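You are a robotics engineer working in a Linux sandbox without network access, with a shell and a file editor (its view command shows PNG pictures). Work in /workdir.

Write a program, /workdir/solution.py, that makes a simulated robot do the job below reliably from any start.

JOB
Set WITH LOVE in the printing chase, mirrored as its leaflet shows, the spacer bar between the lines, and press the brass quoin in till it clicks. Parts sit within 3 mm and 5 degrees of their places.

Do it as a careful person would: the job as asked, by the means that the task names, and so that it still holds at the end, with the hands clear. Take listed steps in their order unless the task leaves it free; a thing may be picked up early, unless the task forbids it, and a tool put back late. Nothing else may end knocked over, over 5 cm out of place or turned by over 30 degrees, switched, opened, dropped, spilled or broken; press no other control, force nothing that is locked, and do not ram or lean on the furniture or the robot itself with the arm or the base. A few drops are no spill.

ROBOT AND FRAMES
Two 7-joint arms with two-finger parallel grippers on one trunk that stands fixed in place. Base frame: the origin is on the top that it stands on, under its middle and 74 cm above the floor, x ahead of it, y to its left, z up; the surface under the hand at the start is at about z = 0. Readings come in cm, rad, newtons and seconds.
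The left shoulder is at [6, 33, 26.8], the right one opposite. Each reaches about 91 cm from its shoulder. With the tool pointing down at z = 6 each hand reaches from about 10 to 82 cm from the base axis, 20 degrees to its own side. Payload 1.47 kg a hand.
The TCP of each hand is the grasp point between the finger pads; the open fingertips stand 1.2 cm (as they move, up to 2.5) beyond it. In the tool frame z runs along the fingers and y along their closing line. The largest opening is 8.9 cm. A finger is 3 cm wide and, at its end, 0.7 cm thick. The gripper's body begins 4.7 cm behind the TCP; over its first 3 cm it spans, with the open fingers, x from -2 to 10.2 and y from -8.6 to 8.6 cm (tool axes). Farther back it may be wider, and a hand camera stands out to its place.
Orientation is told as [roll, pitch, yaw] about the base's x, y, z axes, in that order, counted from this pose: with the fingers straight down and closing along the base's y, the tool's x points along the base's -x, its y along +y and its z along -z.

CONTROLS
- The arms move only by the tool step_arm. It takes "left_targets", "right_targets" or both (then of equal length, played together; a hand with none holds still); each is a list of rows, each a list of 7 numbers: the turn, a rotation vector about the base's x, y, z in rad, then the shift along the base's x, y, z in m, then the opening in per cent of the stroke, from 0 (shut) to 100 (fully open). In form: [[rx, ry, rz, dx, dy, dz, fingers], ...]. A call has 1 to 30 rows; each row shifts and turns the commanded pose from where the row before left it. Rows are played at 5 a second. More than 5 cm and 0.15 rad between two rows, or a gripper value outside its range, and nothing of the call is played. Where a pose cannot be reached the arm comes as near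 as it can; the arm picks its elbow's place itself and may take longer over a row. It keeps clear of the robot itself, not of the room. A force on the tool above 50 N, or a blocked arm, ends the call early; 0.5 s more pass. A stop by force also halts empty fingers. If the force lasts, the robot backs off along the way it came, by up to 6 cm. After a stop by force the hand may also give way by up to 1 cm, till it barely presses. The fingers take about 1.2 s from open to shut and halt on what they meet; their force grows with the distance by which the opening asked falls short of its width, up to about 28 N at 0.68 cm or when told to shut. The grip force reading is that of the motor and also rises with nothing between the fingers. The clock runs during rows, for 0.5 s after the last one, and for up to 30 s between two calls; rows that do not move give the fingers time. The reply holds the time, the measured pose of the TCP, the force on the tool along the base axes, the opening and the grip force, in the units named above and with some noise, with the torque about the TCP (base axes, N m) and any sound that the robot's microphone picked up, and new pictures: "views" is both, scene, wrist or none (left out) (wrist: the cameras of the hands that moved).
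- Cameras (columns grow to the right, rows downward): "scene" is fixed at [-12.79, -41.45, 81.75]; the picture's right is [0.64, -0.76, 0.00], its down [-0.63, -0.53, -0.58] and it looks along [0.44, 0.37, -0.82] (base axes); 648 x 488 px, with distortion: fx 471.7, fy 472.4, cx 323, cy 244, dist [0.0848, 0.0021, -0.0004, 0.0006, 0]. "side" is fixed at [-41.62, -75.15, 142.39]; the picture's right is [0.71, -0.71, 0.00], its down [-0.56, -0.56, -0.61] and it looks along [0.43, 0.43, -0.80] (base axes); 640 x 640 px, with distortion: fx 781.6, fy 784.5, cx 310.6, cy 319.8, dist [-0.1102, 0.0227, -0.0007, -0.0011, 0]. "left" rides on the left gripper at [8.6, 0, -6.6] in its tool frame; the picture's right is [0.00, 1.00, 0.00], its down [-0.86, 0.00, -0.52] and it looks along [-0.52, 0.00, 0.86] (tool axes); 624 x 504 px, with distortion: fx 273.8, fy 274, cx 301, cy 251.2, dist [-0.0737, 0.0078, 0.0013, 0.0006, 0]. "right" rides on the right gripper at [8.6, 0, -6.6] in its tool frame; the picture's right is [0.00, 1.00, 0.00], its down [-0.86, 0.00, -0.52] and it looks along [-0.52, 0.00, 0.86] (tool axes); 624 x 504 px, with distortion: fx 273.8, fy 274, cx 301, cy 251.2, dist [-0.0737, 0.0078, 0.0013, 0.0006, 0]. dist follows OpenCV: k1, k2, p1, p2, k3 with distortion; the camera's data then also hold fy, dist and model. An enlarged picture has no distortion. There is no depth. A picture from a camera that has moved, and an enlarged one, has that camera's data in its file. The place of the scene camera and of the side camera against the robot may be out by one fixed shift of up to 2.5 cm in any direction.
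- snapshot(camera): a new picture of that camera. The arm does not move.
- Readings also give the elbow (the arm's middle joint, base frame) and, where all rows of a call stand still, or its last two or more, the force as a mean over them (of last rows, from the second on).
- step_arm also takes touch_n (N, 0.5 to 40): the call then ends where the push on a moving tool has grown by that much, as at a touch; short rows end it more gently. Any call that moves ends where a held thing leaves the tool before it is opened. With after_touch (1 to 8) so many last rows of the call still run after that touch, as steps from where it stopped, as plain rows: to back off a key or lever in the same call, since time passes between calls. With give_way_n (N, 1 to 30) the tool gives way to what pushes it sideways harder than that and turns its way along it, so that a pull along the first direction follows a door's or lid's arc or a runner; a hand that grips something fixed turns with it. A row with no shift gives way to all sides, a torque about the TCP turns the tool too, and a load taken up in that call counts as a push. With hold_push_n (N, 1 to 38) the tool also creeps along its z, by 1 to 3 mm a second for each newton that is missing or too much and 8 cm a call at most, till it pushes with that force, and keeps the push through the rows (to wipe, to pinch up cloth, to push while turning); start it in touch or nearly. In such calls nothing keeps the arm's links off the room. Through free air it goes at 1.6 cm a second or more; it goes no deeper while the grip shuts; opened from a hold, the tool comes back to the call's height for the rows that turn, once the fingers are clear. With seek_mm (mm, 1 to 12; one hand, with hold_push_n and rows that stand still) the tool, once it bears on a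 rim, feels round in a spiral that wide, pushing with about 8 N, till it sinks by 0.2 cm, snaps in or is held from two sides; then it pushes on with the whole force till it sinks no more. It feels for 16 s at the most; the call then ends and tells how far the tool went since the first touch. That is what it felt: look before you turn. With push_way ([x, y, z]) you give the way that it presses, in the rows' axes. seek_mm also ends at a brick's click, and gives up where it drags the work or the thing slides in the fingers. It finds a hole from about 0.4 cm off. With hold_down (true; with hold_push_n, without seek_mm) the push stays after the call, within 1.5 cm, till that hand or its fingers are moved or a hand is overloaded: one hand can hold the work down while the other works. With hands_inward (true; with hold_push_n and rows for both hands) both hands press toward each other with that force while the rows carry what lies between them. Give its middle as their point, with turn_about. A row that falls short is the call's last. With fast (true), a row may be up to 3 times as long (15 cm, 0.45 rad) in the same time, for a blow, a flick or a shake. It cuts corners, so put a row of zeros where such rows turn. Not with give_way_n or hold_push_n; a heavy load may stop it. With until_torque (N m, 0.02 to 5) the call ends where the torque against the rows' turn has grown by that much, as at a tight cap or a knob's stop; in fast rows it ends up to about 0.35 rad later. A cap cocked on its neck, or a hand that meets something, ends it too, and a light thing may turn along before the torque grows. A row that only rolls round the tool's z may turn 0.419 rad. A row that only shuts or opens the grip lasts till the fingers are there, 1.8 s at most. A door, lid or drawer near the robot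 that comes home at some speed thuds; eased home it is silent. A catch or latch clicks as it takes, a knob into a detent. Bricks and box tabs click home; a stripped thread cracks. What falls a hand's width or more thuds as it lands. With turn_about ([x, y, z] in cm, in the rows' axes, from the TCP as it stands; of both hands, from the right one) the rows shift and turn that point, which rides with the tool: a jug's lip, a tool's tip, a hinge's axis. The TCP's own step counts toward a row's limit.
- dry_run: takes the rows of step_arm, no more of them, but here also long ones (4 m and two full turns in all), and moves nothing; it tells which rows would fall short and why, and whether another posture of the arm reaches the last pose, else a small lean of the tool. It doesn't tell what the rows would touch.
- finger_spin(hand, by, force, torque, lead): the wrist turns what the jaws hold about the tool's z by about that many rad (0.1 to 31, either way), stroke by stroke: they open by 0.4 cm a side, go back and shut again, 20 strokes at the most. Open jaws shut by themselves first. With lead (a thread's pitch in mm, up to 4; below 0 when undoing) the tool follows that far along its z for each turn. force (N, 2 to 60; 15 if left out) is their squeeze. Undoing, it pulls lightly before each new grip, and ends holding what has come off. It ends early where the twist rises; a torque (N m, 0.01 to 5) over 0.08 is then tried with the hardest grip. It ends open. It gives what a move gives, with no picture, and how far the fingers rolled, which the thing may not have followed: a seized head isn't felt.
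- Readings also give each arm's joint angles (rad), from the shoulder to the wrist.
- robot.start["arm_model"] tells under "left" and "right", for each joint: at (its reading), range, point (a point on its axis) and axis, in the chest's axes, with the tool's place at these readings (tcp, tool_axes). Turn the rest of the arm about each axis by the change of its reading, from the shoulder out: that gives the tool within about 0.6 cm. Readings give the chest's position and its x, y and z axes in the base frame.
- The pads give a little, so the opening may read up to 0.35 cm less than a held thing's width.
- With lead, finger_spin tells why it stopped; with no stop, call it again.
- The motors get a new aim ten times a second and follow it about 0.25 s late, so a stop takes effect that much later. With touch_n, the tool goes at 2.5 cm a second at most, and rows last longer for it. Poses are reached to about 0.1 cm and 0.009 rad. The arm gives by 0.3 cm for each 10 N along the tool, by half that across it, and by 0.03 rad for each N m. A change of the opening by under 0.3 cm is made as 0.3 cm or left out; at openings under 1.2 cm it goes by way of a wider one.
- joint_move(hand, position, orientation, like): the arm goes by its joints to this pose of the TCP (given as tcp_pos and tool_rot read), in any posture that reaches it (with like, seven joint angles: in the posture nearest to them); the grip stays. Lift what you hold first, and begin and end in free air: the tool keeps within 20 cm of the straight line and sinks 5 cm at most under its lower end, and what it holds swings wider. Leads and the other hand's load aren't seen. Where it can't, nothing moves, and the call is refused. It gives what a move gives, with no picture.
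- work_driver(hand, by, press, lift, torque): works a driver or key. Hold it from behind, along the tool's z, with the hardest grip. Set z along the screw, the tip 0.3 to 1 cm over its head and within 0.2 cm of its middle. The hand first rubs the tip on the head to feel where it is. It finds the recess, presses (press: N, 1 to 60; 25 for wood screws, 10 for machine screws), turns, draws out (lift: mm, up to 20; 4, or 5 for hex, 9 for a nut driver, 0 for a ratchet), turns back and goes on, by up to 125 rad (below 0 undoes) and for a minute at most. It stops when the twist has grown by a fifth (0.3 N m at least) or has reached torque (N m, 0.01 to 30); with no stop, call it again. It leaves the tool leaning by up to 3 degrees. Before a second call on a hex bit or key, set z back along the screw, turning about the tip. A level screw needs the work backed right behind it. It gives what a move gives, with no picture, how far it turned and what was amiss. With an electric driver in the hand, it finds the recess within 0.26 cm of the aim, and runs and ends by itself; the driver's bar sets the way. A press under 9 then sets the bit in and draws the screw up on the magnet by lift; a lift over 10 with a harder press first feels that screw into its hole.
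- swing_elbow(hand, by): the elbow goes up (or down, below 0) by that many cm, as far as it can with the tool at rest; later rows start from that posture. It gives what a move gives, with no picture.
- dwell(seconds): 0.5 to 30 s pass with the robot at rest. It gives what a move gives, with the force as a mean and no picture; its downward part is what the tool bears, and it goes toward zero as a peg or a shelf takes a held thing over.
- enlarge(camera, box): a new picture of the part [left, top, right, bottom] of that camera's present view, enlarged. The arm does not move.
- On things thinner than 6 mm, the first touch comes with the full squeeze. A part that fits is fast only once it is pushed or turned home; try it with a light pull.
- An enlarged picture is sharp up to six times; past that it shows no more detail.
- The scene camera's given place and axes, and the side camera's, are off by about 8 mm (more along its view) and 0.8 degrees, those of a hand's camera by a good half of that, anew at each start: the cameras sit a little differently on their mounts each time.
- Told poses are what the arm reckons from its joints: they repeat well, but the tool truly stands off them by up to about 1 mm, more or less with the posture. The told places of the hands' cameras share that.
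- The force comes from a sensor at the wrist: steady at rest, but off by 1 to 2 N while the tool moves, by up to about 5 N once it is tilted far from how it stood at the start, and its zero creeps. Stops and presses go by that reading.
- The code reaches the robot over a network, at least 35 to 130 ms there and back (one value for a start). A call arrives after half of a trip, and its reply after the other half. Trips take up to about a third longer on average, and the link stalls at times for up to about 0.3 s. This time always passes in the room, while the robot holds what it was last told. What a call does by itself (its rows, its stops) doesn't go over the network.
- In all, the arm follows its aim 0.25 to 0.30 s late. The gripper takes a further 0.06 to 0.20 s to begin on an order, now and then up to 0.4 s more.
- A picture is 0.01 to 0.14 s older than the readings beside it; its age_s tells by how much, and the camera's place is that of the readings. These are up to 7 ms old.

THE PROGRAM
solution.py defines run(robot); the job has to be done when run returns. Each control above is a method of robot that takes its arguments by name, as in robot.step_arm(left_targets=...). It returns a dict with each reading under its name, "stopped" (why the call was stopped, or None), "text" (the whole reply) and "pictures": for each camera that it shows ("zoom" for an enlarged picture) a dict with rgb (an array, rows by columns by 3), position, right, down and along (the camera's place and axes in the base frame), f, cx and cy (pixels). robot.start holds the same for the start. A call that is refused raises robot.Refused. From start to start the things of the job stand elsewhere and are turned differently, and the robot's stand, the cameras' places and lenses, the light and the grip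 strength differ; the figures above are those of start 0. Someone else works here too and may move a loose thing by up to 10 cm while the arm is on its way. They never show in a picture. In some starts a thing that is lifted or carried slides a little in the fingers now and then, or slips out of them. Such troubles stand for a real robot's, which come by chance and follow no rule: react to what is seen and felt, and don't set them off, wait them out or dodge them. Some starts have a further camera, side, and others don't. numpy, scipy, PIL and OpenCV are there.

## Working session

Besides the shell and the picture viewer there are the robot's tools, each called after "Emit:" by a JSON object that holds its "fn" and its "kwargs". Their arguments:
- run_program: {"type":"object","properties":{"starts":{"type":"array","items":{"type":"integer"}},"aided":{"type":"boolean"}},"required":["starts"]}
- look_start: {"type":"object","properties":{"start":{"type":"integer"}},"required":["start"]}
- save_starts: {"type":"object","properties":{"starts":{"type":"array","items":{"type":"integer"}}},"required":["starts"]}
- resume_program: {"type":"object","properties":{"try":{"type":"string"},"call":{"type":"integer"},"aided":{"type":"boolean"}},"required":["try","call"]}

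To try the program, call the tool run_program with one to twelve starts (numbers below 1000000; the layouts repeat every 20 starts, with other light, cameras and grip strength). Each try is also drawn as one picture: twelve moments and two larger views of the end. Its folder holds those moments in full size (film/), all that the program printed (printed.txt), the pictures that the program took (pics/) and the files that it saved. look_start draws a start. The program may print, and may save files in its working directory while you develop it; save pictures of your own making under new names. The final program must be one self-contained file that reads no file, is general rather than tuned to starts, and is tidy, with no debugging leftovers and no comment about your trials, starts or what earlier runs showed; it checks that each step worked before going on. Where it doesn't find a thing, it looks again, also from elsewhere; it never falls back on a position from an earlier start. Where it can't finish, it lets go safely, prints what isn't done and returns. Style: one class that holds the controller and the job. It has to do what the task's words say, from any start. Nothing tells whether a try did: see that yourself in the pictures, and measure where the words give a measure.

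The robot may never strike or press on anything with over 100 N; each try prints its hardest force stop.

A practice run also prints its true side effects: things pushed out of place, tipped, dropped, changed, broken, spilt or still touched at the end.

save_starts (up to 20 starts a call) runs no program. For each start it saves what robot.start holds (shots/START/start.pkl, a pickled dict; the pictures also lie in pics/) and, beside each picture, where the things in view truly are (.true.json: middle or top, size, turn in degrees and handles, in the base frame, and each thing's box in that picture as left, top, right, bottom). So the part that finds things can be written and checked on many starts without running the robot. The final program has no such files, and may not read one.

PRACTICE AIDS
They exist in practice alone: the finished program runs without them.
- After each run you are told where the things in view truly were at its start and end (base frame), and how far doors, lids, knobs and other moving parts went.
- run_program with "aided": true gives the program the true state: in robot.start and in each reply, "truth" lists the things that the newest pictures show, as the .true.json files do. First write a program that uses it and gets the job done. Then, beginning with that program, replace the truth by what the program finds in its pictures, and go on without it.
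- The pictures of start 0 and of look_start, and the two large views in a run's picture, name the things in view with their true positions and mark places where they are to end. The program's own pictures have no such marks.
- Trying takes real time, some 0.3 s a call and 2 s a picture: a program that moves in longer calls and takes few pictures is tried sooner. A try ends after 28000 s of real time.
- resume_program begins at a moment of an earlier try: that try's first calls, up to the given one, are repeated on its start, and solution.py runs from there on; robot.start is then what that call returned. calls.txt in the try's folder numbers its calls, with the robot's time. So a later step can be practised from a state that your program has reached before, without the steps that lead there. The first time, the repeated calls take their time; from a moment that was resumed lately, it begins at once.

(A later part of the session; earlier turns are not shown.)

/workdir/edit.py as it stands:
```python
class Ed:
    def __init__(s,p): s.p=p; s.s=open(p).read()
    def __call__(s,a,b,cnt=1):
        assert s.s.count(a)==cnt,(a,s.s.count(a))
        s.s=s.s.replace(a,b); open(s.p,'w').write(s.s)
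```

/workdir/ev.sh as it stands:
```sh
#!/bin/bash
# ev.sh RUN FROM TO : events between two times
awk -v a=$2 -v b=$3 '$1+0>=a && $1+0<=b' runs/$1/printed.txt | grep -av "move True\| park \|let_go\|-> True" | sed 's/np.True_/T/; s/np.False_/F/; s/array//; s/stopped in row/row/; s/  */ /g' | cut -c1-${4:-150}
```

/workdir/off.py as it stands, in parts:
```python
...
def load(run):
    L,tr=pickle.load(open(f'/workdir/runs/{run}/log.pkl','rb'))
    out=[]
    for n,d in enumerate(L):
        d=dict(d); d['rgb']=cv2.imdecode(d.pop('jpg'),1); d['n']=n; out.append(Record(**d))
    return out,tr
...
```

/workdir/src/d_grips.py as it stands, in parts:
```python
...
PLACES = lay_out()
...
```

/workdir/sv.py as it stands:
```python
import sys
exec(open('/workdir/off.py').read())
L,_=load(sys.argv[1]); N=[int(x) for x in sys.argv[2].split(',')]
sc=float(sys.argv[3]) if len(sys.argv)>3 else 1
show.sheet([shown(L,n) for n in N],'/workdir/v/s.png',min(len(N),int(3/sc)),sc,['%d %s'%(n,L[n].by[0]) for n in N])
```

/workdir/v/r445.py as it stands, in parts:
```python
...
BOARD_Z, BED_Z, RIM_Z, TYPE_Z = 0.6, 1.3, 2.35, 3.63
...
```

```bash
cd /workdir; cat src/c_parts.py
```

```text
# ---------------------------------------------------------------- the parts

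WOOD, INK, BROWN, BRASS = 1, 2, 3, 4
# Redness and yellowness against the board's green; material 0 is the background.
TINTS = np.array([(0.0, 0.0, 0), (0.1, 0.0, 0), (0.24, 0.27, WOOD), (0.05, 0.24, WOOD), (0.2, -0.3, INK),
                  (0.45, 0.16, BROWN), (0.2, 0.65, BRASS)], np.float32)
RELIEF = 0.25
BEVEL = 0.012
LINE_PITCH = 0.4


def arc(half_width, half_height, y, start, end):
    angles = np.radians(np.linspace(start, end, abs(end - start) // 15 + 1))
    return list(zip(half_width * np.cos(angles), y + half_height * np.sin(angles)))


def mirrored(half):
    return half + [(-x, y) for x, y in half[::-1] if x > 1e-6]


def make_shape(size, material, outline=None):
    """A block; a letter has its glyph raised on top of it."""
    half = np.array(size) / 2
    shape = Record(half=half, low=-half, high=half, material=material, outline=None, anchor=np.zeros(3))
    if outline:
        shape.outline, shape.high = np.array(outline), half - RELIEF * Z
        shape.stencil = np.zeros((250, 250), np.uint8)
        paint(shape.stencil, (shape.outline + 2.5) * 50 - 0.5, 1)
        shape.anchor = np.r_[(np.argwhere(shape.stencil).mean(0)[::-1] + 0.5) / 50 - 2.5, half[2] - RELIEF / 2]
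    return shape


def make_letter(width, outline):
    return make_shape((width, 3.23, 2.33), WOOD, outline)


SHAPES = {
    "W": make_letter(4.02, mirrored([(0, 0.37), (0.5, -1.465), (1.08, -1.465), (1.86, 1.465), (1.29, 1.465),
                                    (0.78, -0.42), (0.29, 1.465)])),
    "I": make_letter(1.41, mirrored([(0.275, -1.465), (0.275, 1.465)])),
    "T": make_letter(2.66, mirrored([(0.275, -1.465), (0.275, 0.92), (1.19, 0.92), (1.19, 1.465)])),
    "H": make_letter(2.77, mirrored([(0.69, -0.275), (0.69, -1.465), (1.24, -1.465), (1.24, 1.465), (0.69, 1.465),
                                     (0.69, 0.275)])),
    "L": make_letter(2.31, [(-1.02, -1.465), (1.02, -1.465), (1.02, 1.465), (0.47, 1.465), (0.47, -0.92), (-1.02, -0.92)]),
    "O": make_letter(3.06, arc(1.39, 1.465, 0, 0, 360) + arc(0.84, 0.92, 0, 360, 0)),
    "V": make_letter(2.97, mirrored([(0.3, -1.465), (1.34, 1.465), (0.76, 1.465), (0, -0.68)])),
    "E": make_letter(2.52, [(-1.11, -1.465), (1.11, -1.465), (1.11, 1.465), (-1.11, 1.465), (-1.11, 0.92), (0.56, 0.92),
                           (0.56, 0.275), (-0.8, 0.275), (-0.8, -0.275), (0.56, -0.275), (0.56, -0.92), (-1.11, -0.92)]),
    "U": make_letter(2.87, mirrored(arc(1.29, 1.215, -0.25, -90, 0) + [(1.29, 1.465), (0.74, 1.465)]
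                                    + arc(0.73, 0.655, -0.25, 0, -90))),
    "Y": make_letter(3.19, mirrored([(0.275, -1.465), (0.275, -0.09), (1.46, 1.465), (0.79, 1.465), (0, 0.44)])),
    "spacer": make_shape((10.82, 1.6, 1.4), BROWN),
    "quoin": make_shape((1.36, 7.86, 2.0), BRASS),
}
LETTERS = [name for name, shape in SHAPES.items() if shape.outline is not None]
RESTS = [turn(np.pi / 2 * np.array(axis)) for axis in ((0, 0, 0), X, -X, Y, -Y, 2 * Y)]
LOOSE = np.array([1.0, 1.0, 0.6, 0.3, 0.3, 0.3])
SEATED = np.array([1.0, 1.0, 1e-3, 1e-4, 1e-4, 0.3])


def block(part, margin=0.0):
    return part.pose, SHAPES[part.name].half + margin


def materials(rgb, white):
    """Each pixel's material, and the warmth of its colour."""
    tint = tints(np.float32(rgb) * np.float32(90 / white))
    nearest = np.argmin([cv2.magnitude(tint[..., 0] - red, tint[..., 1] - yellow) for red, yellow, _ in TINTS], axis=0)
    return np.uint8(TINTS[:, 2])[nearest], tint @ np.float32([0.5, 1.0])


def as_shown(shape, labels):
    """Dull or glaring brass has the colour of wood, and deep wood that of brass."""
    return labels if shape.material == BROWN else np.where((labels == WOOD) | (labels == BRASS), shape.material, labels)


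def appearance(shape, poses, eye, rays):
    """The material that each ray meets first, for each of these poses of a part."""
    axes = np.float32(poses[:, :3, :3].swapaxes(1, 2))
    origins = axes @ np.float32(eye - poses[:, :3, 3])[..., None]
    steps = axes @ np.float32(rays.T) + np.float32(1e-7)
    one, other = ((np.float32(limit)[:, None] - origins) / steps for limit in (shape.low, shape.high))
    enter = np.minimum(one, other).max(1)
    enter[enter > np.maximum(one, other).min(1)] = np.inf
    shown = np.uint8(np.isfinite(enter)) * np.uint8(shape.material)
    if shape.outline is not None:
        for height in np.float32(shape.half[2] - RELIEF * np.array([0.0, 0.45, 0.9])):
            length = (height - origins[:, 2]) / steps[:, 2]
            cells = np.clip((origins[:, :2] + length[:, None] * steps[:, :2] + 2.5) * 50, 0, 249).astype(np.int16)
            shown[(shape.stencil[cells[:, 1], cells[:, 0]] > 0) & (length < enter)] = INK
    return shown


def patch(view, free, point, radius, step):
    """Rays step apart through a disc round a point, with the material seen; -1 where it is hidden."""
    eye = view.pose[:3, 3]
    across = unit(np.cross(point - eye, view.pose[:3, 1]))
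    ticks = np.arange(-radius, radius + step / 2, step)
    grid = np.array(np.meshgrid(ticks, ticks)).reshape(2, -1).T
    targets = point + grid[np.hypot(*grid.T) <= radius] @ [across, unit(np.cross(point - eye, across))]
    columns, rows = np.round(project(view, targets)).astype(int).T
    inside = (rows >= 0) & (rows < free.shape[0]) & (columns >= 0) & (columns < free.shape[1])
    rows, columns = rows * inside, columns * inside
    return unit(targets - eye), np.where(inside & (free[rows, columns] > 0), np.int8(view.labels[rows, columns]), -1)


def gain(shown, seen):
    """How much of the picture a part explains, less what it gets wrong; the glyph counts double."""
    worth = np.where(shown == seen, 1, -1) * np.where((shown == INK) | (seen == INK), 2, 1)
    return (worth * ((shown > 0) & (seen >= 0))).sum(-1)


def areas(view, free, shape, pose, step=0.06):
    """The gain, then in square cm: the part, what shows of it, what of that is right, and the same two for the glyph."""
    rays, seen = patch(view, free, pose[:3, 3], np.linalg.norm(shape.half) + 0.3, step)
    shown, seen = appearance(shape, pose[None], view.pose[:3, 3], rays)[0], as_shown(shape, seen)
    shows = (shown > 0) & (seen >= 0)
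    inked, right = shows & ((shown == INK) | (seen == INK)), shows & (shown == seen)
    nearness = (20 / np.linalg.norm(pose[:3, 3] - view.pose[:3, 3])) ** 2
    return np.r_[gain(shown, seen) * nearness, np.sum([shown > 0, shows, right, inked, inked & right], axis=1)] * step ** 2


def facing(view, pose):
    """The cosine of the angle at which the camera sees a part's top."""
    return unit(view.pose[:3, 3] - pose[:3, 3]) @ pose[:3, 2]


def shows_lines(view, free, pose):
    """Whether the quoin's grip lines show on the face that this pose has for its top."""
    along = np.arange(-2.5, 2.5, 0.05) * LINE_PITCH
    points = np.stack(np.meshgrid([-0.3, 0, 0.3], along, SHAPES["quoin"].half[2]), -1)[:, :, 0]
    pixels = project(view, carry(pose, points))
    light = np.log(sample(np.float32(view.rgb), pixels).mean(1) + 8)
    ripple = np.abs(np.exp(2j * np.pi * along / LINE_PITCH) @ light).max() / len(along)
    return facing(view, pose) > 0.25 and sample(free, pixels).min() > 0.99 and ripple > 0.04


def part_edges(shape, eye):
    """The edges that show from a point in the part's frame: 0 outline, 1 crease, 2 glyph."""
    edges = []
    for axis, signs in product(range(3), product((-1, 1), repeat=2)):
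        way, others = np.eye(3)[axis], [k for k in range(3) if k != axis]
        normals = np.eye(3)[others] * np.array(signs)[:, None]
        corner = np.where(normals.sum(0) > 0, shape.high, shape.low) * (1 - way)
        fronts = normals @ unit(eye - corner)
        if fronts.max() > 0 and not 0 < fronts.min() < 0.2:
            spots = np.arange(shape.low[axis] + 0.25, shape.high[axis] - 0.2, 0.15)
            edges += [(*corner + spot * way - BEVEL * normals.sum(0), *way, *normals.sum(0), fronts.min() > 0)
                      for spot in spots]
    if shape.outline is not None and unit(eye - shape.half * Z)[2] > 0.2:
        flat, ways, outward = along_outline(shape.outline, 0.12, 0.1)
        heights = shape.half[2] - RELIEF * (((eye[:2] - flat) * outward[:, :2]).sum(1) > 0)
        edges += list(np.c_[flat, heights, ways, outward, np.full(len(flat), 2)])
    edges = np.array(edges)
    return edges[:, :3], edges[:, 3:6], edges[:, 6:9], edges[:, 9].astype(int)


def sight_part(view, free, shape, pose, reach):
    """Looks for a part's edges within reach of where this pose has them.

    Gives the sighting, and how many points of the glyph's edge were found and looked for.
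    Glare pales the colours, so a step in warmth counts as well as a change of material.
    """
    eye, axes = view.pose[:3, 3], pose[:3, :3].T
    points, ways, outward, kinds = part_edges(shape, carry(inverse(pose), eye))
    world = carry(pose, points)
    flank = unit(np.cross(ways @ axes, world - eye))
    flank *= np.where((flank * (outward @ axes)).sum(1) < 0, -1, 1)[:, None]
    scale = view.f / np.linalg.norm(eye - pose[:3, 3])
    lag = int(np.clip(0.06 * scale, 2, 5))
    offsets = np.arange(-round(max(reach * scale, 2)) - lag, round(max(reach * scale, 2)) + lag + 1.0)
    labels = as_shown(shape, view.labels)
    layers = np.float32(np.dstack([labels == shape.material, labels == INK, view.warmth, free]))
    cuts, pixels, normals = cross_sections(view, layers, world, ways @ axes, flank, offsets)
    colours = cross_sections(view, np.float32(view.rgb), world, ways @ axes, flank, offsets)[0]
    steep = np.linalg.norm(gaussian_filter1d(colours, 1.0, axis=1, order=1, mode="nearest"), axis=2)[:, lag:-lag]
    body, ink, warmth, shows = np.moveaxis(cuts[:, :-2 * lag], 2, 0)
    body_out, ink_out, warmth_out, shows_out = np.moveaxis(cuts[:, 2 * lag:], 2, 0)
    warmer, cooler = (np.clip(sign * (warmth - warmth_out) / 0.06 - 1.3, 0, 1) for sign in (1, -1))
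    gates = [np.maximum(body, warmer * (1 - ink)) * (1 - body_out - ink_out), body * body_out,
             np.maximum(ink, cooler * (1 - body)) * (1 - ink_out)]
    shows = np.minimum(shows, shows_out) > 0.99
    curves = np.sqrt(steep * np.maximum(np.choose(kinds[:, None], gates), 0) * shows)
    found, strength = peaks(curves * (1 - 0.3 * (offsets[lag:-lag] / offsets[-lag - 1]) ** 2), offsets[lag:-lag])
    good = strength > np.where(kinds == 1, 2.0, 1.4)
    glyph = (kinds == 2) & shows.all(1)
    return (view, points[good], (pixels + found[:, None] * normals)[good], normals[good]), (sum(glyph & good), sum(glyph))


def fit_part(sights, name, pose, spread=LOOSE):
    """Fits a part to some pictures, each with its free pixels, and tells how well that went.

    found: it is there. sure: its glyph or its grip lines show, so its name and its top are known.
    match: how many of its edge points lie on edges.
    """
    shape, prior, misses = SHAPES[name], pose, np.zeros(0)
    for reach in (0.5, 0.35, 0.25, 0.15, 0.08):
        sightings, tallies = zip(*(sight_part(view, free, shape, pose, reach) for view, free in sights))
        if sum(len(sighting[1]) for sighting in sightings) < 12:
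            break
        pose, misses = settle(pose, sightings, prior, spread, reach / 2.5)
    traced, glyph = np.sum(tallies, axis=0)
    score, whole, shows, right, inked, inked_right = sum(areas(view, free, shape, pose) for view, free in sights)
    coloured = right > 0.82 * shows and inked_right >= 0.75 * inked - 0.25 * len(sights)
    found = shows > 0.25 * whole and (coloured or traced > max(30, 0.85 * glyph) and right > 0.4 * shows)
    if name == "spacer":
        sure = True
        score *= 1.04 if abs(pose[2, 2]) > 0.9 else 1.0
    elif name == "quoin":
        sure = any(shows_lines(view, free, pose) for view, free in sights)
        score *= 1.3 if sure else 1.0 - 0.02 * sum(facing(view, pose) > 0.25 for view, _ in sights)
    else:
        sure = inked_right > 0.8 and any(facing(view, pose) > 0.5 for view, _ in sights)
    return Record(name=name, pose=pose, score=score, match=np.sum(np.abs(misses) < 0.03), share=shows / max(whole, 1e-3),
                  found=found, sure=found and sure)


def upward(pose):
    """The axis of a part that points most nearly up, in its own frame."""
    axis = np.abs(pose[2, :3]).argmax()
    return np.eye(3)[axis] * np.sign(pose[2, axis])


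def seated(sights, part, level, obstacles):
    """A part that lies about flat on this level is fitted again as resting there, which is more exact."""
    up, way = upward(part.pose), part.pose[:3, 3] - sights[0][0].pose[:3, 3]
    drop = part.pose[2, 3] - level - np.abs(up) @ SHAPES[part.name].half
    lean = np.cross(part.pose[:3, :3] @ up, Z)
    if drop > 0.03 * np.linalg.norm(way) or np.linalg.norm(lean) > 0.3:
        return part
    fit = fit_part(sights, part.name, nudged(part.pose, np.r_[-way * drop / way[2], lean]), SEATED)
    as_good = fit.score > 0.9 * part.score if np.linalg.norm(lean) < 0.08 else fit.match > 0.7 * part.match
    return fit if fit.found and as_good and clearance([block(fit)], obstacles) > -0.4 else part


def best_fit(sights, options, obstacles):
    """Fits the most promising of some (gain, name, pose) and gives the best; it should rest on something."""
    fits = [fit_part(sights, name, pose) for _, name, pose in sorted(options, key=lambda option: -option[0])[:10]]
    return max(fits, key=lambda part: part.score * np.interp(abs(clearance([block(part)], obstacles)), (0.2, 1.2), (1, 0.88)))


def look_alikes(sights, part):
    """Every (gain, name, pose) that would fill about the same space as this part."""
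    size, options = SHAPES[part.name].half, []
    for name, rest, quarter in product(LETTERS if part.name in LETTERS else [part.name], RESTS, range(4)):
        axes = turn(quarter * np.pi / 2 * Z) @ rest
        alike = np.abs(np.abs(axes) @ SHAPES[name].half - size).max() < 0.35
        if alike and (name in LETTERS or axes.diagonal()[size.argmax()] > 0.5):
            pose = part.pose @ frame(axes=axes)
            options.append((sum(areas(view, free, SHAPES[name], pose, 0.1)[0] for view, free in sights), name, pose))
    return options


def patches(view, mask, new, least):
    """The middle pixel, the place and the radius of each patch of the mask that has least square cm of new pixels."""
    mask = cv2.morphologyEx(np.uint8(mask), cv2.MORPH_CLOSE, np.ones((3, 3), np.uint8))
    count, numbers, stats, middles = cv2.connectedComponentsWithStats(mask)
    for (_, _, width, height, _), pixel, area in zip(stats[1:], middles[1:], np.bincount(numbers[new], minlength=count)[1:]):
        point = on_level(view, pixel, 1.8)
        scale = view.f / carry(inverse(view.pose), point)[2]
        if area > least * scale ** 2:
            yield pixel, point, np.hypot(width, height) / 2 / scale


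def guesses(view, free, names, pixel, by_glyph, grounds):
    """Likely (gain, name, pose) for a part whose middle or glyph shows at this pixel."""
    return [(each, name, pose) for name, ground in product(names, grounds)
            for each, pose in zip(*likely_poses(view, free, name, pixel, by_glyph, ground))]


def likely_poses(view, free, name, pixel, by_glyph, ground):
    """The gain and the best pose for each way in which a part may lie: flat, propped up or wedged on an edge."""
    shape, eye = SHAPES[name], view.pose[:3, 3]
    rests = RESTS + [turn(0.35 * turn(angle * Z) @ X) for angle in np.radians(np.arange(0, 360, 60)) if by_glyph]
    rests += [turn(0.9 * axis) for axis in (X, -X, Y, -Y) if by_glyph]
    if shape.outline is None:
        along, across = (X, Y) if name == "spacer" else (Y, X)
        rests = [turn(slope * across) @ turn(roll * along) for slope, roll in product((0, 0.2, -0.2, np.pi / 2), (0, np.pi / 2))]
    yaws = np.arange(0, 360, 15) if shape.outline is not None else np.arange(0, 180, 4)
    axes = np.array([turn(yaw * Z) @ rest for rest in rests for yaw in np.radians(yaws)])
    anchors = axes @ (shape.anchor * by_glyph)
    heights = ground + np.abs(axes[:, 2]) @ shape.half + anchors[:, 2]
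    poses = np.tile(np.eye(4), (len(axes), 1, 1))
    poses[:, :3, :3], poses[:, :3, 3] = axes, on_level(view, pixel, heights[:, None]) - anchors
    rays, seen = patch(view, free, on_level(view, pixel, 2.5), max(3.4, shape.half.max() + 1.2), 0.22)

    def best_of_each(poses):
        gains = gain(appearance(shape, poses, eye, rays), as_shown(shape, seen)).reshape(len(rests), -1)
        return gains.max(1), poses.reshape(len(rests), -1, 4, 4)[np.arange(len(rests)), gains.argmax(1)]

    shifts = [(x, y, 0) for x, y in product((0, -0.4, 0.4, -0.8, 0.8), repeat=2)]
    return best_of_each(np.array([shifted(pose, shift) for pose in best_of_each(poses)[1] for shift in shifts]))
```

```bash
cd /workdir; grep -a -A40 Traceback runs/032_start473/printed.txt | tail -18| cut -c1-160; cat src/d_grips.py
```

```text
    for option, target in self.feasible(hand, part, options, spare):
                          ~~~~~~~~~~~~~^^^^^^^^^^^^^^^^^^^^^^^^^^^^
  File "solution.py", line 1420, in feasible
    for target, next_grip in islice(self.destinations(hand, part, option), 10):
                             ~~~~~~^^^^^^^^^^^^^^^^^^^^^^^^^^^^^^^^^^^^^^^^^^^
  File "solution.py", line 1389, in destinations
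    onward = takings(Record(name=part.name, pose=pose, sure=True), self.obstacles(part), (SET, RIGHT))
  File "solution.py", line 890, in takings
    for grip in setting_grips(name)]
                ~~~~~~~~~~~~~^^^^^^
  File "solution.py", line 827, in setting_grips
    return [grip_pose(half, sign * Y, -Z, 0.0, sign * -aside, PLACES[name][2, 3] - tips)
                                                              ~~~~~~^^^^^^
KeyError: 'U'

Stopped: 'U'.
1182.9  park left
Not set: V, E, quoin - the quoin is not locked.


# ---------------------------------------------------------------- places and grips

LINES = ("WITH", "LOVE")
ORDER = [*LINES[0], "spacer", *LINES[1], "quoin"]
HALF_TURN = frame(axes=turn(np.pi * Z))
REVERSIBLE = ("I", "H", "O", "spacer", "quoin")
GRAZE = 0.1  # the fingers may come this much nearer to the table and the board than to other things
TABLE = box(np.eye(4), (-8, -100, -2), (90, 100, -GRAZE))
BOARD_LEVEL = box(np.eye(4), (-50, -50, -2), (50, 50, BOARD_Z - GRAZE))
CARRY_Z = 8.6
HOVER = 3.2
ROOMY = 0.15
MOVE, TIP, RIGHT, SET = range(4)


def lay_out():
    """Each part's place in the chase. Mirrored lines run from the right wall to the left."""
    middles = {"spacer": (WELL[0] - 0.08 - SHAPES["spacer"].half[0], 0.03), "quoin": (-5.45, 0.0)}
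    for line, y in zip(LINES, (2.46, -2.41)):
        edge = WELL[0]
        for name in line:
            middles[name] = (edge - 0.01 - SHAPES[name].half[0], y)
            edge = middles[name][0] - SHAPES[name].half[0]
    return {name: frame((x, y, BED_Z + SHAPES[name].half[2])) for name, (x, y) in middles.items()}


PLACES = lay_out()


def twins(name):
    """The turns that leave a part looking the same."""
    turns = [np.eye(4), HALF_TURN][:1 + (name in REVERSIBLE)]
    return turns + [frame(axes=RESTS[5]) @ each for each in turns if name == "spacer"]


def misplacement(name, pose):
    """How far (cm, rad) a pose in the chase's frame is off the part's place."""
    steps = [difference(pose @ twin, PLACES[name]) for twin in twins(name)]
    step = min(steps, key=lambda step: np.linalg.norm(step[3:]))
    return np.linalg.norm(step[:3]), np.linalg.norm(step[3:])


def way_in(name, in_slot):
    """The shift from its place at which a part starts down, and each leg's axis and end.

    Parts come down clear of their neighbours and slide up to them. To get into a narrow slot, a part
    feels for the top of the wall on one side of it and then for the taller parts on the other side.
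    The spacer stops short by the room for a finger and is pushed up afterward.
    """
    if name == "spacer":
        return (-0.3, -1.9, HOVER), [(Z, 0.15), (X, 0.0), (Y, -1.6), (Z, -0.1)]
    if name == "quoin":
        return (-0.4, 0.0, HOVER), [(Z, 0.9), (X, 0.25), (Z, -0.1)]
    toward = Y if name in LINES[0] else -Y
    if in_slot:
        return (-0.4 * X + 0.35 * toward + HOVER * Z), [(Z, 0.9), (-toward, 0.2), (Z, 0.15), (X, 0.15), (Z, -0.1)]
    return (-0.4, -0.35, HOVER), [(Z, 0.15), (Y, 0.1), (X, 0.15), (Z, -0.1)]


def grip_pose(half, closing, down, pitch, offset, depth):
    """The tool in a part's frame, with its fingertips depth beyond the part's middle."""
    axes = turn(pitch * closing) @ np.c_[np.cross(closing, down), closing, down]
    return frame(axes @ (offset, 0, depth - fingertip(2 * np.abs(closing) @ half)), axes)


def grip_width(name, grip):
    return 2 * SHAPES[name].half[np.abs(grip[:3, 1]).argmax()]


def hold_quality(name, grip):
    """The area of a pad that lies on the part, less for a hold far off its middle."""
    flat = np.array(list(product(np.arange(-1.45, 1.5, 0.1), np.arange(-2.95, 0, 0.1) + fingertip(grip_width(name, grip)))))
    pad = np.c_[flat[:, 0], np.zeros(len(flat)), flat[:, 1]]
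    points, shape = carry(grip, pad), SHAPES[name]
    touching = points[((points > shape.low) & (points < shape.high)).all(1)]
    return len(touching) * 0.01 / (1 + 0.5 * np.sum(touching.mean(0) ** 2)) if len(touching) else 0.0


def setting_grips(name):
    """Grips that keep the fingertips over the walls and the spacer, and off the neighbour to the right."""
    half = SHAPES[name].half
    tips = 1.75 if name == "spacer" else 2.85 if name in LINES[1] else 2.55
    most = half[0] - 1.85 if name not in (LINES[0][0], LINES[1][0]) else half[0] + 1.1
    asides = [x for x in (min(most, 0.0), -0.5, 0.5, -1.0, 1.0) if x <= most]
    if name == "spacer":
        asides = [0.0, -1.0, 1.0, -2.0, 2.0]
    return [grip_pose(half, sign * Y, -Z, 0.0, sign * -aside, PLACES[name][2, 3] - tips)
            for sign, aside in product((1, -1), asides)]


def free_grips(part, pitches):
    """Grips from above, square on a part however it lies, or pitched about the closing line."""
    half, down = SHAPES[part.name].half, -upward(part.pose)
    offsets = (0, -1.2, 1.2, -2.4, 2.4) if part.name == "spacer" else (0, -0.55, 0.55, -0.8, 0.8, -1.2, 1.2)
    return [grip_pose(half, sign * np.eye(3)[axis], down, pitch, offset, depth)
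            for axis in range(3) if not down[axis] and half[axis] < 4.1
            for sign, pitch, offset, depth in product((1, -1), pitches, offsets, (0.4, 0.1, -0.15, -0.35))]


def backed(tool, by):
    """The tool drawn up as straight as it can go in the plane of its pads."""
    return shifted(tool, by * unit(Z - tool[2, 1] * tool[:3, 1]))


def room(tool, opening, obstacles):
    """The least gap round the fingers as they come down to this pose; the hand's bulk needs more."""
    tools = [backed(tool, by) for by in (0, 1.5, 5)]
    return min(clearance([each for at in tools for each in finger_boxes(at, opening)], obstacles),
               clearance([each for at in tools for each in hand_boxes(at, opening)], obstacles) - 0.1)


def best_opening(tool, width, obstacles):
    """The opening that leaves most room on both sides of the fingers, and the least room, open or shut."""
    best = (-np.inf, 0.0)
    for opening in np.minimum(width + np.array([1.6, 1.0, 0.6]), STROKE):
        if best[0] < (opening - width) / 2:
            best = max(best, (min(room(tool, opening, obstacles), (opening - width) / 2), opening))
    return best[1], min(best[0], clearance(finger_boxes(tool, width - 0.2), obstacles))


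def release_height(tool, width, obstacles):
    """How far short of this pose the hand has to stop for the fingers to stay clear."""
    for height in np.arange(0, 1.2, 0.05):
        if min(room(shifted(tool, height * Z), min(width + extra, STROKE), obstacles) for extra in (0, 0.5)) > 0.04:
            return height
    return np.inf


def resting(name, grip, up, spot, yaw):
    """A held part's pose on the board with this axis of it upward, and the tool at this yaw."""
    axes = tool_axes(yaw, np.arctan2(up @ grip[:3, 0], -up @ grip[:3, 2])) @ grip[:3, :3].T
    return frame((*spot[:2], BOARD_Z + np.abs(up) @ SHAPES[name].half), axes)


def turns_to_go(name, up):
    """The quarter turns till a part has its top up. The spacer is too long to be held by its ends."""
    return np.abs(up) @ (1, 2, 0) if name == "spacer" else 1 - up[2]


def takings(part, obstacles, aims):
    """Ways to take a part, best first, each with its aim.

    SET goes to the chase. The others go to a free spot on the board: RIGHT turns the top up,
    TIP is the first of two such quarter turns and MOVE only gets the part into the open.
    """
    name, up = part.name, upward(part.pose)
    choices = []
    if SET in aims and part.sure:
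        choices += [(SET, twin @ grip, twin) for twin in twins(name) if (part.pose @ twin)[2, 2] > 0.8
                    for grip in setting_grips(name)]
    if RIGHT in aims:
        for grip in free_grips(part, (-0.42, 1.15)):
            new_up = np.round(np.cross(grip[:3, 1], up)) * np.sign(up @ grip[:3, 0])
            if turns_to_go(name, new_up) < turns_to_go(name, up):
                choices.append((TIP if turns_to_go(name, new_up) else RIGHT, grip, new_up))
    if MOVE in aims:
        choices += [(MOVE, grip, up) for grip in free_grips(part, (0, -0.3, 0.35, -0.5, 0.7, 1.1))]
        lean = np.cross(up, part.pose[2, :3])
        if name in LETTERS and 0.1 < np.linalg.norm(lean) < 0.55:  # wedged aslant, it may leave room for upright fingers only
            choices += [(MOVE, frame(axes=turn(lean)) @ grip, up) for grip in free_grips(part, (0,))]
    near, options = within(22, block(part), obstacles), []
    for aim, grip, setting in choices:
        width, quality = 2 * np.abs(grip[:3, 1]) @ SHAPES[name].half, hold_quality(name, grip)
        if quality > 0.3:
            opening, gap = best_opening(part.pose @ grip, width, near)
            if aim != SET:
                gap = min(gap, room(resting(name, grip, setting, (0, 0), 0) @ grip, width, [BOARD_LEVEL]))
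            merit = min(gap, 0.5) + 0.1 * min(quality, 2.0) + 0.1 * abs((part.pose @ grip)[2, 2]) - width + grip_width(name, grip)
            kind = (aim, *np.round(grip[:3, :3], 1).flat, *np.ravel(setting))
            options.append(Record(aim=aim, grip=grip, setting=setting, opening=opening, gap=gap, merit=merit, kind=kind))
    return sorted(options, key=lambda option: (-min(option.gap, ROOMY), -option.aim, -option.merit))
```

```bash
cd /workdir; ./ev.sh 032_start473 960 1140 | grep -av "recheck #[0-9]* [A-Z] off" | tail -60
```

```text
 980.2 chase #212 True [30.14 2.94 -0. ] yaw -89.9 tilt 0.1
 980.2 recheck #213 spacer off [-0.05 0.04 -0. 0.15 0.05 0.05]
 980.2 advance V
 988.3 plan <V [ 29.66 -34.62 1.16] yaw -63.5 tilt 0.0> (right, <aim3 open 4.8 gap 0.80 grip [-0.36 0. 2.84]>, [27.73 3.59 2.46] yaw -89.9 tilt 0.1)
1003.0 held #219 True (T, ([ 0.01, 0.05, 0.01, -0.28, -0.69, 0.03])) open 3.2
1012.2 DROP V [-0.44 -1.44 8.6 ]
1012.2 held #219 False None open 2.21
1012.2 advance V
1012.2 survey [28.82 6.12 0. ] 26 16
1024.3 chase #220 True [30.16 2.9 -0.04] yaw -89.9 tilt 0.2
1024.3 recheck #225 LOST <spacer [30.23 2.21 1.96] yaw -89.8 tilt 0.2>
1024.3 recheck #227 LOST <O [27.79 0.53 2.42] yaw 90.0 tilt 0.1>
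1024.3 recheck #230 LOST <spacer [30.19 2.16 1.96] yaw -89.9 tilt 0.2>
1024.3 recheck #231 LOST <O [27.76 0.53 2.42] yaw -89.9 tilt 0.2>
1024.3 survey [29.08 1.33 1.8 ] 24 6 0.70
1042.3 chase #232 True [30.17 2.91 -0.03] yaw -89.9 tilt 0.2
1042.3 recheck #233 LOST <spacer [30.21 2.17 1.97] yaw -89.9 tilt 0.2>
1042.3 recheck #234 LOST <O [27.78 0.54 2.44] yaw -89.9 tilt 0.2>
1042.3 recheck #241 LOST <spacer [30.21 2.17 1.97] yaw -89.9 tilt 0.2>
1042.3 recheck #242 LOST <O [27.78 0.54 2.44] yaw -89.9 tilt 0.2>
1042.3 survey [ 18.85 -21.39 1.8 ] 24 6 0.70
1060.2 DRY r rows 5 turn 0.6 at [ 15.6 -25.24 16.87] 4: the arm would meet the robot's body; short by 5.4 cm and 
1060.2 travel failed right [ 15.6 -25.24 16.87] yaw 49.9 tilt 17.8
1060.2 DRY r rows 5 turn 0.4 at [ 13.82 -21.75 16.87] 4: the arm would meet the robot's body; short by 1.4 cm and 
1060.2 travel failed right [ 13.82 -21.75 16.87] yaw 4.1 tilt 17.8
1060.2 DRY r rows 5 turn 0.6 at [ 21.15 -25.24 15.97] 4: joint 2, 4 at its end (1 is at the shoulder); short by 0. | other
1060.2 travel failed right [ 21.15 -25.24 15.97] yaw 49.9 tilt 17.8
1065.8 survey [ 18.97 -21.03 1.8 ] 24 6 0.70
1065.8 DRY r rows 5 turn 0.8 at [ 15.72 -24.89 16.87] 4: joint 2, 4 at its end (1 is at the shoulder); short by 4. 
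1065.8 travel failed right [ 15.72 -24.89 16.87] yaw 49.9 tilt 17.8
1065.8 DRY r rows 3 turn 0.0 at [ 13.94 -21.39 16.87] 2: the arm would meet the robot's body; short by 0.9 cm and 
1065.8 travel failed right [ 13.94 -21.39 16.87] yaw 4.1 tilt 17.8
1065.8 DRY r rows 5 turn 0.8 at [ 21.21 -24.88 15.97] 4: joint 2, 4 at its end (1 is at the shoulder); short by 0. | other
1065.8 travel failed right [ 21.21 -24.88 15.97] yaw 49.9 tilt 17.8
1068.4 survey [ 18.81 -21.25 1.8 ] 24 6 0.70
1068.4 DRY r rows 5 turn 0.8 at [ 15.57 -25.1 16.87] 4: joint 2, 4 at its end (1 is at the shoulder); short by 4. 
1068.4 travel failed right [ 15.57 -25.1 16.87] yaw 49.9 tilt 17.8
1068.4 DRY r rows 3 turn 0.0 at [ 13.79 -21.6 16.87] 2: the arm would meet the robot's body; short by 1.2 cm and 
1068.4 travel failed right [ 13.79 -21.6 16.87] yaw 4.1 tilt 17.8
1068.4 DRY r rows 5 turn 0.8 at [ 21.13 -25.1 15.97] 4: joint 2, 4 at its end (1 is at the shoulder); short by 0. | other
1068.4 travel failed right [ 21.13 -25.1 15.97] yaw 49.9 tilt 17.8
1071.0 survey [29.93 2.97 0. ] 35 28 0.00
1084.1 chase #246 True [30.15 2.94 -0.06] yaw -89.9 tilt 0.3
1084.1 recheck #247 LOST <spacer [30.19 2.21 1.94] yaw -89.9 tilt 0.3>
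1084.1 recheck #248 LOST <O [27.76 0.58 2.42] yaw -89.9 tilt 0.3>
1084.1 note #258 <spacer [30.23 3.97 6.71] yaw -83.2 tilt 88.6> share 1.00
1084.1 survey [29.91 22.97 0. ] 35 28 0.00
1101.4 chase #259 True [30.18 2.88 -0.05] yaw -89.9 tilt 0.3
1101.4 recheck #263 spacer off [ -1.96 -0.04 4.71 -64.53 71.26 64.85]
1101.4 survey [29.9 42.97 0. ] 35 28 0.00
1106.7 survey [ 29.94 -17.03 0. ] 35 28 0.00
1117.5 chase #269 True [29.96 3.02 -0.06] yaw -89.9 tilt 0.2
1117.5 recheck #274 spacer off [ -1.96 -0.04 4.71 -64.53 71.26 64.85]
1117.5 survey [ 29.95 -37.03 0. ] 35 28 0.00
1126.2 survey [17.93 2.96 0. ] 35 28 0.90
1139.5 chase #280 True [30.2 2.95 -0.12] yaw -89.8 tilt 0.3
1139.5 recheck #285 LOST <spacer [30.22 4.17 6.59] yaw -61.2 tilt 89.9>
1139.5 recheck #286 LOST <O [27.81 0.58 2.36] yaw -89.8 tilt 0.3>
1139.5 note #288 <U? [28.01 0.76 5.33] yaw -90.5 tilt 82.5> share 1.00
1139.5 inspect <U? [28.01 0.76 5.33] yaw -90.5 tilt 82.5>
```

```bash
cd /workdir; python - <<'E'
from edit import Ed
rep=Ed('src/d_grips.py')
rep("sign * -aside, PLACES[name][2, 3] - tips)","sign * -aside, BED_Z + half[2] - tips)")
E
python sv.py 032_start473 229,239,258,288,290,291 0.6; cat t15.py
```

```text
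"""redo examine on logged views"""
import sys,time
exec(open('/workdir/off.py').read())
for a in sys.argv[1:]:
  run,N=a.split(':'); L,_=load(run)
  for n in map(int,N.split(',')):
    v=L[n]; s=state(v); s.look=lambda *a:v; old=list(s.parts); t=time.time()
    s.examine(v.hand,v.point,4)
    print(run,n,v.by[0],'%.1fs'%(time.time()-t),[(p.name,bool(p.sure),p.pose[:3,3].round(2).tolist(),round(p.pose[2,2],2)) for p in s.parts if not any(p is o for o in old)])
```

View /workdir/v/s.png

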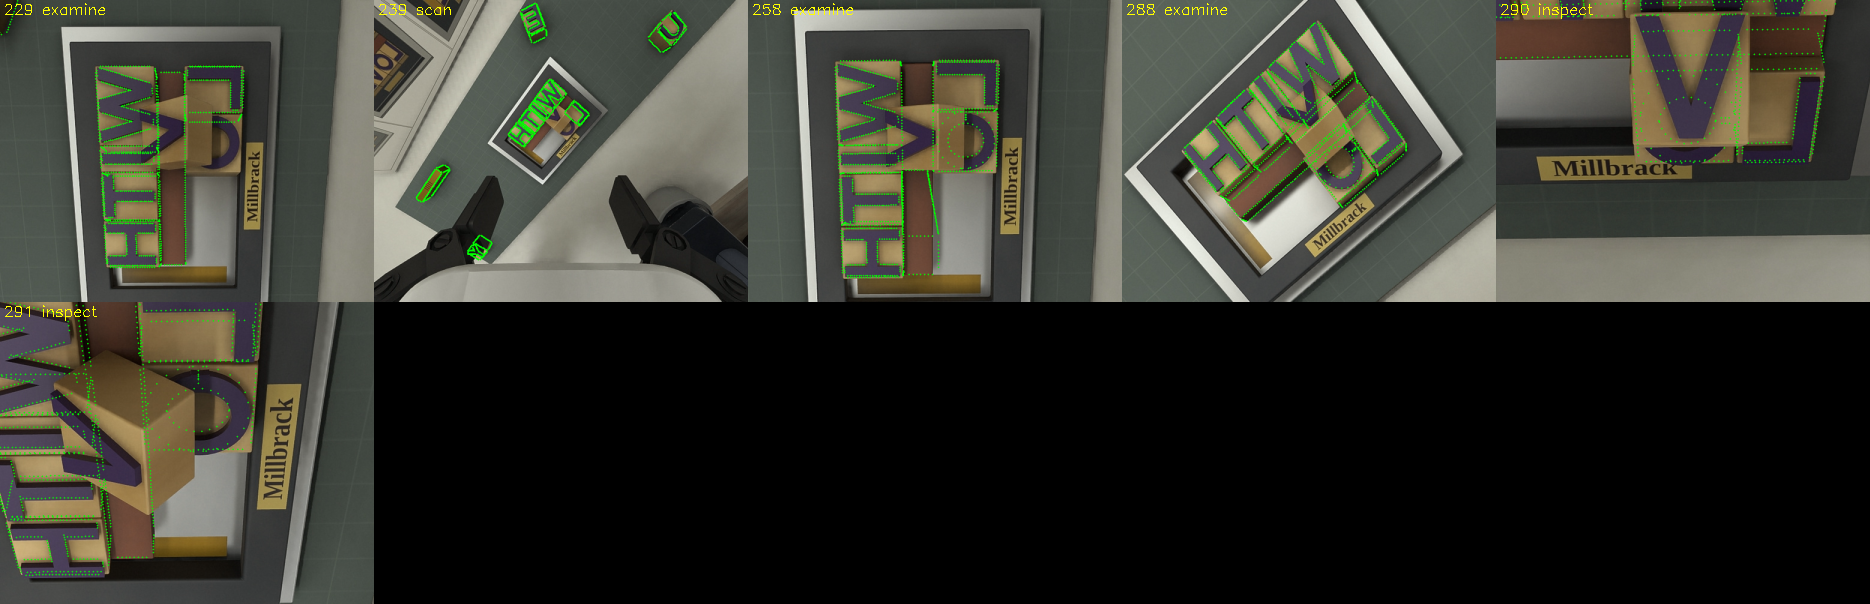

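```bash
cd /workdir; for r in 463 465; do echo == $r; t=$(grep -a DROP runs/032_start$r/printed.txt | tail -1 | awk '{print $1}'); ./ev.sh 032_start$r $t 2000 130 | grep -av "recheck #[0-9]* [A-Z] off\|DRY\|travel failed\|chase #" | head -34; done
```

```text
== 463
 720.3 DROP spacer [ 0.92 -3.66 8.6 ]
 720.3 held #175 False None open 0.6
 720.3 advance spacer
 720.3 survey [26.38 5.05 0. ] 26 16
 732.0 survey [27.06 -3.29 1.8 ] 24 6 0.70
 744.5 survey [42.44 13.15 1.8 ] 24 6 0.70
 757.3 note #189 <E [43.09 13.84 1.77] yaw -175.8 tilt 0.0> share 1.00
 757.3 survey [29.98 2.99 0. ] 35 28 0.00
 762.6 survey [30.07 22.99 0. ] 35 28 0.00
 770.0 survey [30.17 42.99 0. ] 35 28 0.00
 776.0 survey [ 29.89 -17.01 0. ] 35 28 0.00
 787.5 survey [ 29.79 -37.01 0. ] 35 28 0.00
 795.6 survey [17.98 3.04 0. ] 35 28 0.90
 807.2 survey [18.07 23.04 0. ] 35 28 0.90
 816.0 survey [18.17 43.04 0. ] 35 28 0.90
 823.9 survey [ 17.89 -16.96 0. ] 35 28 0.90
 834.5 survey [ 17.79 -36.96 0. ] 35 28 0.90
 843.2 survey [37.98 2.95 0. ] 35 28 -0.50
 853.2 survey [38.07 22.95 0. ] 35 28 -0.50
 861.2 survey [38.17 42.95 0. ] 35 28 -0.50
 867.2 survey [ 37.89 -17.05 0. ] 35 28 -0.50
 878.9 survey [ 37.79 -37.05 0. ] 35 28 -0.50
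== 465
 541.6 DROP spacer [20.17 -7.43 8.73]
 541.6 held #132 False None open 0.61
 541.6 advance spacer
 541.6 survey [ 22.74 -14.25 0. ] 26 16
 546.3 survey [ 32.58 -15.89 1.8 ] 24 6 0.70
 550.5 survey [29.95 3.05 0. ] 35 28 0.00
 559.8 survey [29.97 23.05 0. ] 35 28 0.00
 565.3 survey [29.99 43.05 0. ] 35 28 0.00
 570.3 survey [ 29.94 -16.95 0. ] 35 28 0.00
 580.1 note #169 <L [ 4.13 -17.57 1.16] yaw -25.7 tilt 0.0> share 1.00
 580.1 note #170 <spacer [ 9.64 -26.28 0.7 ] yaw 128.6 tilt 0.0> share 0.97
 589.2 plan <spacer [ 9.64 -26.28 0.7 ] yaw 128.6 tilt 0.0> (None, None, None)
 589.2 survey [ 9.64 -26.28 0.7 ] 22 8 0.70
 601.9 advance spacer
 601.9 survey [ 9.64 -26.28 0.7 ] 26 16
 606.6 note #175 <spacer [ 9.66 -26.24 0.7 ] yaw 128.5 tilt 0.0> share 1.00
 615.6 plan <spacer [ 9.66 -26.24 0.7 ] yaw 128.5 tilt 0.0> (None, None, None)
 615.6 survey [ 9.66 -26.24 0.7 ] 22 8 1.40
 628.2 advance spacer
 628.2 survey [ 9.66 -26.24 0.7 ] 26 16
 634.7 note #179 <spacer [ 9.66 -26.24 0.7 ] yaw 128.6 tilt 0.0> share 1.00
 643.0 plan <spacer [ 9.66 -26.24 0.7 ] yaw 128.6 tilt 0.0> (None, None, None)
 643.0 survey [ 9.66 -26.24 0.7 ] 22 8 2.10
 656.6 note #181 <spacer [ 9.65 -26.26 0.7 ] yaw 128.7 tilt 0.0> share 1.00
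 656.6 advance spacer
 665.8 plan <spacer [ 9.65 -26.26 0.7 ] yaw 128.7 tilt 0.0> (None, None, None)
```

```bash
cd /workdir; for r in 460; do echo == $r; t=$(grep -a DROP runs/032_start$r/printed.txt | tail -1 | awk '{print $1}'); ./ev.sh 032_start$r $t 2000 130 | grep -av "recheck #[0-9]* [A-Z] off\|DRY\|travel failed\|chase #" | head -40; done
```

```text
== 460
1045.0 DROP quoin [ 5.67 -2.83 8.6 ]
1045.0 held #265 False None open 6.88
1045.0 advance quoin
1045.0 survey [ 22.41 -10.45 0. ] 26 16
1059.1 recheck #272 spacer off [-0.01 0.01 0. 0.14 -0.18 0.44]
1059.1 recheck #274 LOST <O [22.78 -4.37 2.43] yaw 90.0 tilt 0.4>
1059.1 recheck #280 LOST <O [22.79 -4.36 2.44] yaw -89.9 tilt 0.2>
1059.1 survey [21.07 -4.98 1.8 ] 24 6 0.70
1074.6 recheck #283 spacer off [-0.01 0.01 0. 0.14 -0.18 0.44]
1074.6 survey [25.23 4.28 1.8 ] 24 6 0.70
1090.1 survey [ 38.38 -24.62 1.8 ] 24 6 0.70
1100.2 survey [25.13 -1.95 0. ] 35 28 0.00
1103.9 recheck #299 LOST <spacer [25.26 -2.74 1.96] yaw -89.5 tilt 0.1>
1103.9 recheck #300 LOST <L [22.84 -7.1 2.43] yaw -90.1 tilt 0.3>
1103.9 note #305 <I [22.82 -7.22 2.77] yaw -90.6 tilt 29.3> share 0.91
1103.9 note #305 <I? [20.43 -6.22 4.76] yaw -81.5 tilt 0.0> share 0.77
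1103.9 recheck #306 LOST <spacer [25.25 -2.75 1.96] yaw -89.9 tilt 0.2>
1103.9 survey [25.09 18.05 0. ] 35 28 0.00
1126.2 recheck #308 spacer off [-0. -0. 0. 0. 0. 0.]
1126.2 recheck #319 spacer off [-0. -0. 0. 0. 0. 0.]
1126.2 survey [25.05 38.05 0. ] 35 28 0.00
1134.0 survey [ 25.17 -21.95 0. ] 35 28 0.00
1143.5 recheck #323 spacer off [-0. -0. 0. 0. 0. 0.]
1143.5 recheck #334 spacer off [-0. -0. 0. 0. 0. 0.]
1143.5 survey [ 25.21 -41.95 0. ] 35 28 0.00
1151.3 survey [13.13 -1.97 0. ] 35 28 0.90
1156.6 recheck #338 spacer off [-0. -0. -0. 0. 0. 0.]
1156.6 recheck #340 LOST <W [27.72 -6.14 2.41] yaw -90.1 tilt 0.1>
1156.6 note #348 <I [27.55 -2.93 2.74] yaw -93.5 tilt 28.9> share 1.00
1156.6 note #348 <T [27.61 -1.62 3.06] yaw -92.8 tilt 19.0> share 1.00
1156.6 note #348 <I [27.55 -2.93 2.74] yaw -93.5 tilt 28.9> share 1.00
1156.6 note #348 <T [27.61 -1.62 3.06] yaw -92.8 tilt 19.0> share 1.00
1156.6 note #348 <I [27.55 -2.93 2.74] yaw -93.5 tilt 28.9> share 1.00
1156.6 note #348 <T [27.61 -1.62 3.06] yaw -92.8 tilt 19.0> share 1.00
1156.6 note #348 <I [27.55 -2.93 2.74] yaw -93.5 tilt 28.9> share 1.00
1156.6 note #348 <T [27.61 -1.62 3.06] yaw -92.8 tilt 19.0> share 1.00
1156.6 recheck #349 LOST <W [27.71 -6.16 2.4 ] yaw -89.9 tilt 0.1>
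1156.6 recheck #350 spacer off [-0. -0. -0. 0. 0. 0.]
1156.6 survey [13.09 18.03 0. ] 35 28 0.90
1201.7 recheck #352 spacer off [-0. -0. -0. 0. 0. 0.]
```

```bash
cd /workdir; python - <<'E'
exec(open('/workdir/off.py').read())
for run,a,b in (('032_start463',175,200),('032_start460',266,306)):
    L,_=load(run)
    print(run,[(n,L[n].by[0]) for n in range(a,b) if L[n].by[0] in('examine',)])
E
```

```text
032_start463 [(183, 'examine'), (187, 'examine'), (189, 'examine')]
032_start460 [(278, 'examine'), (279, 'examine'), (287, 'examine'), (305, 'examine')]
```

```bash
cd /workdir; python sv.py 032_start463 183,187 0.8; cp v/s.png v/s1.png; python sv.py 032_start460 278,279,287,305 0.7; python - <<'E'
from PIL import Image
a=Image.open('/workdir/v/s1.png'); b=Image.open('/workdir/v/s.png')
c=Image.new('RGB',(max(a.width,b.width),a.height+b.height)); c.paste(a,(0,0)); c.paste(b,(0,a.height)); c.save('/workdir/v/s.png')
E
```

```text
(no output)
```

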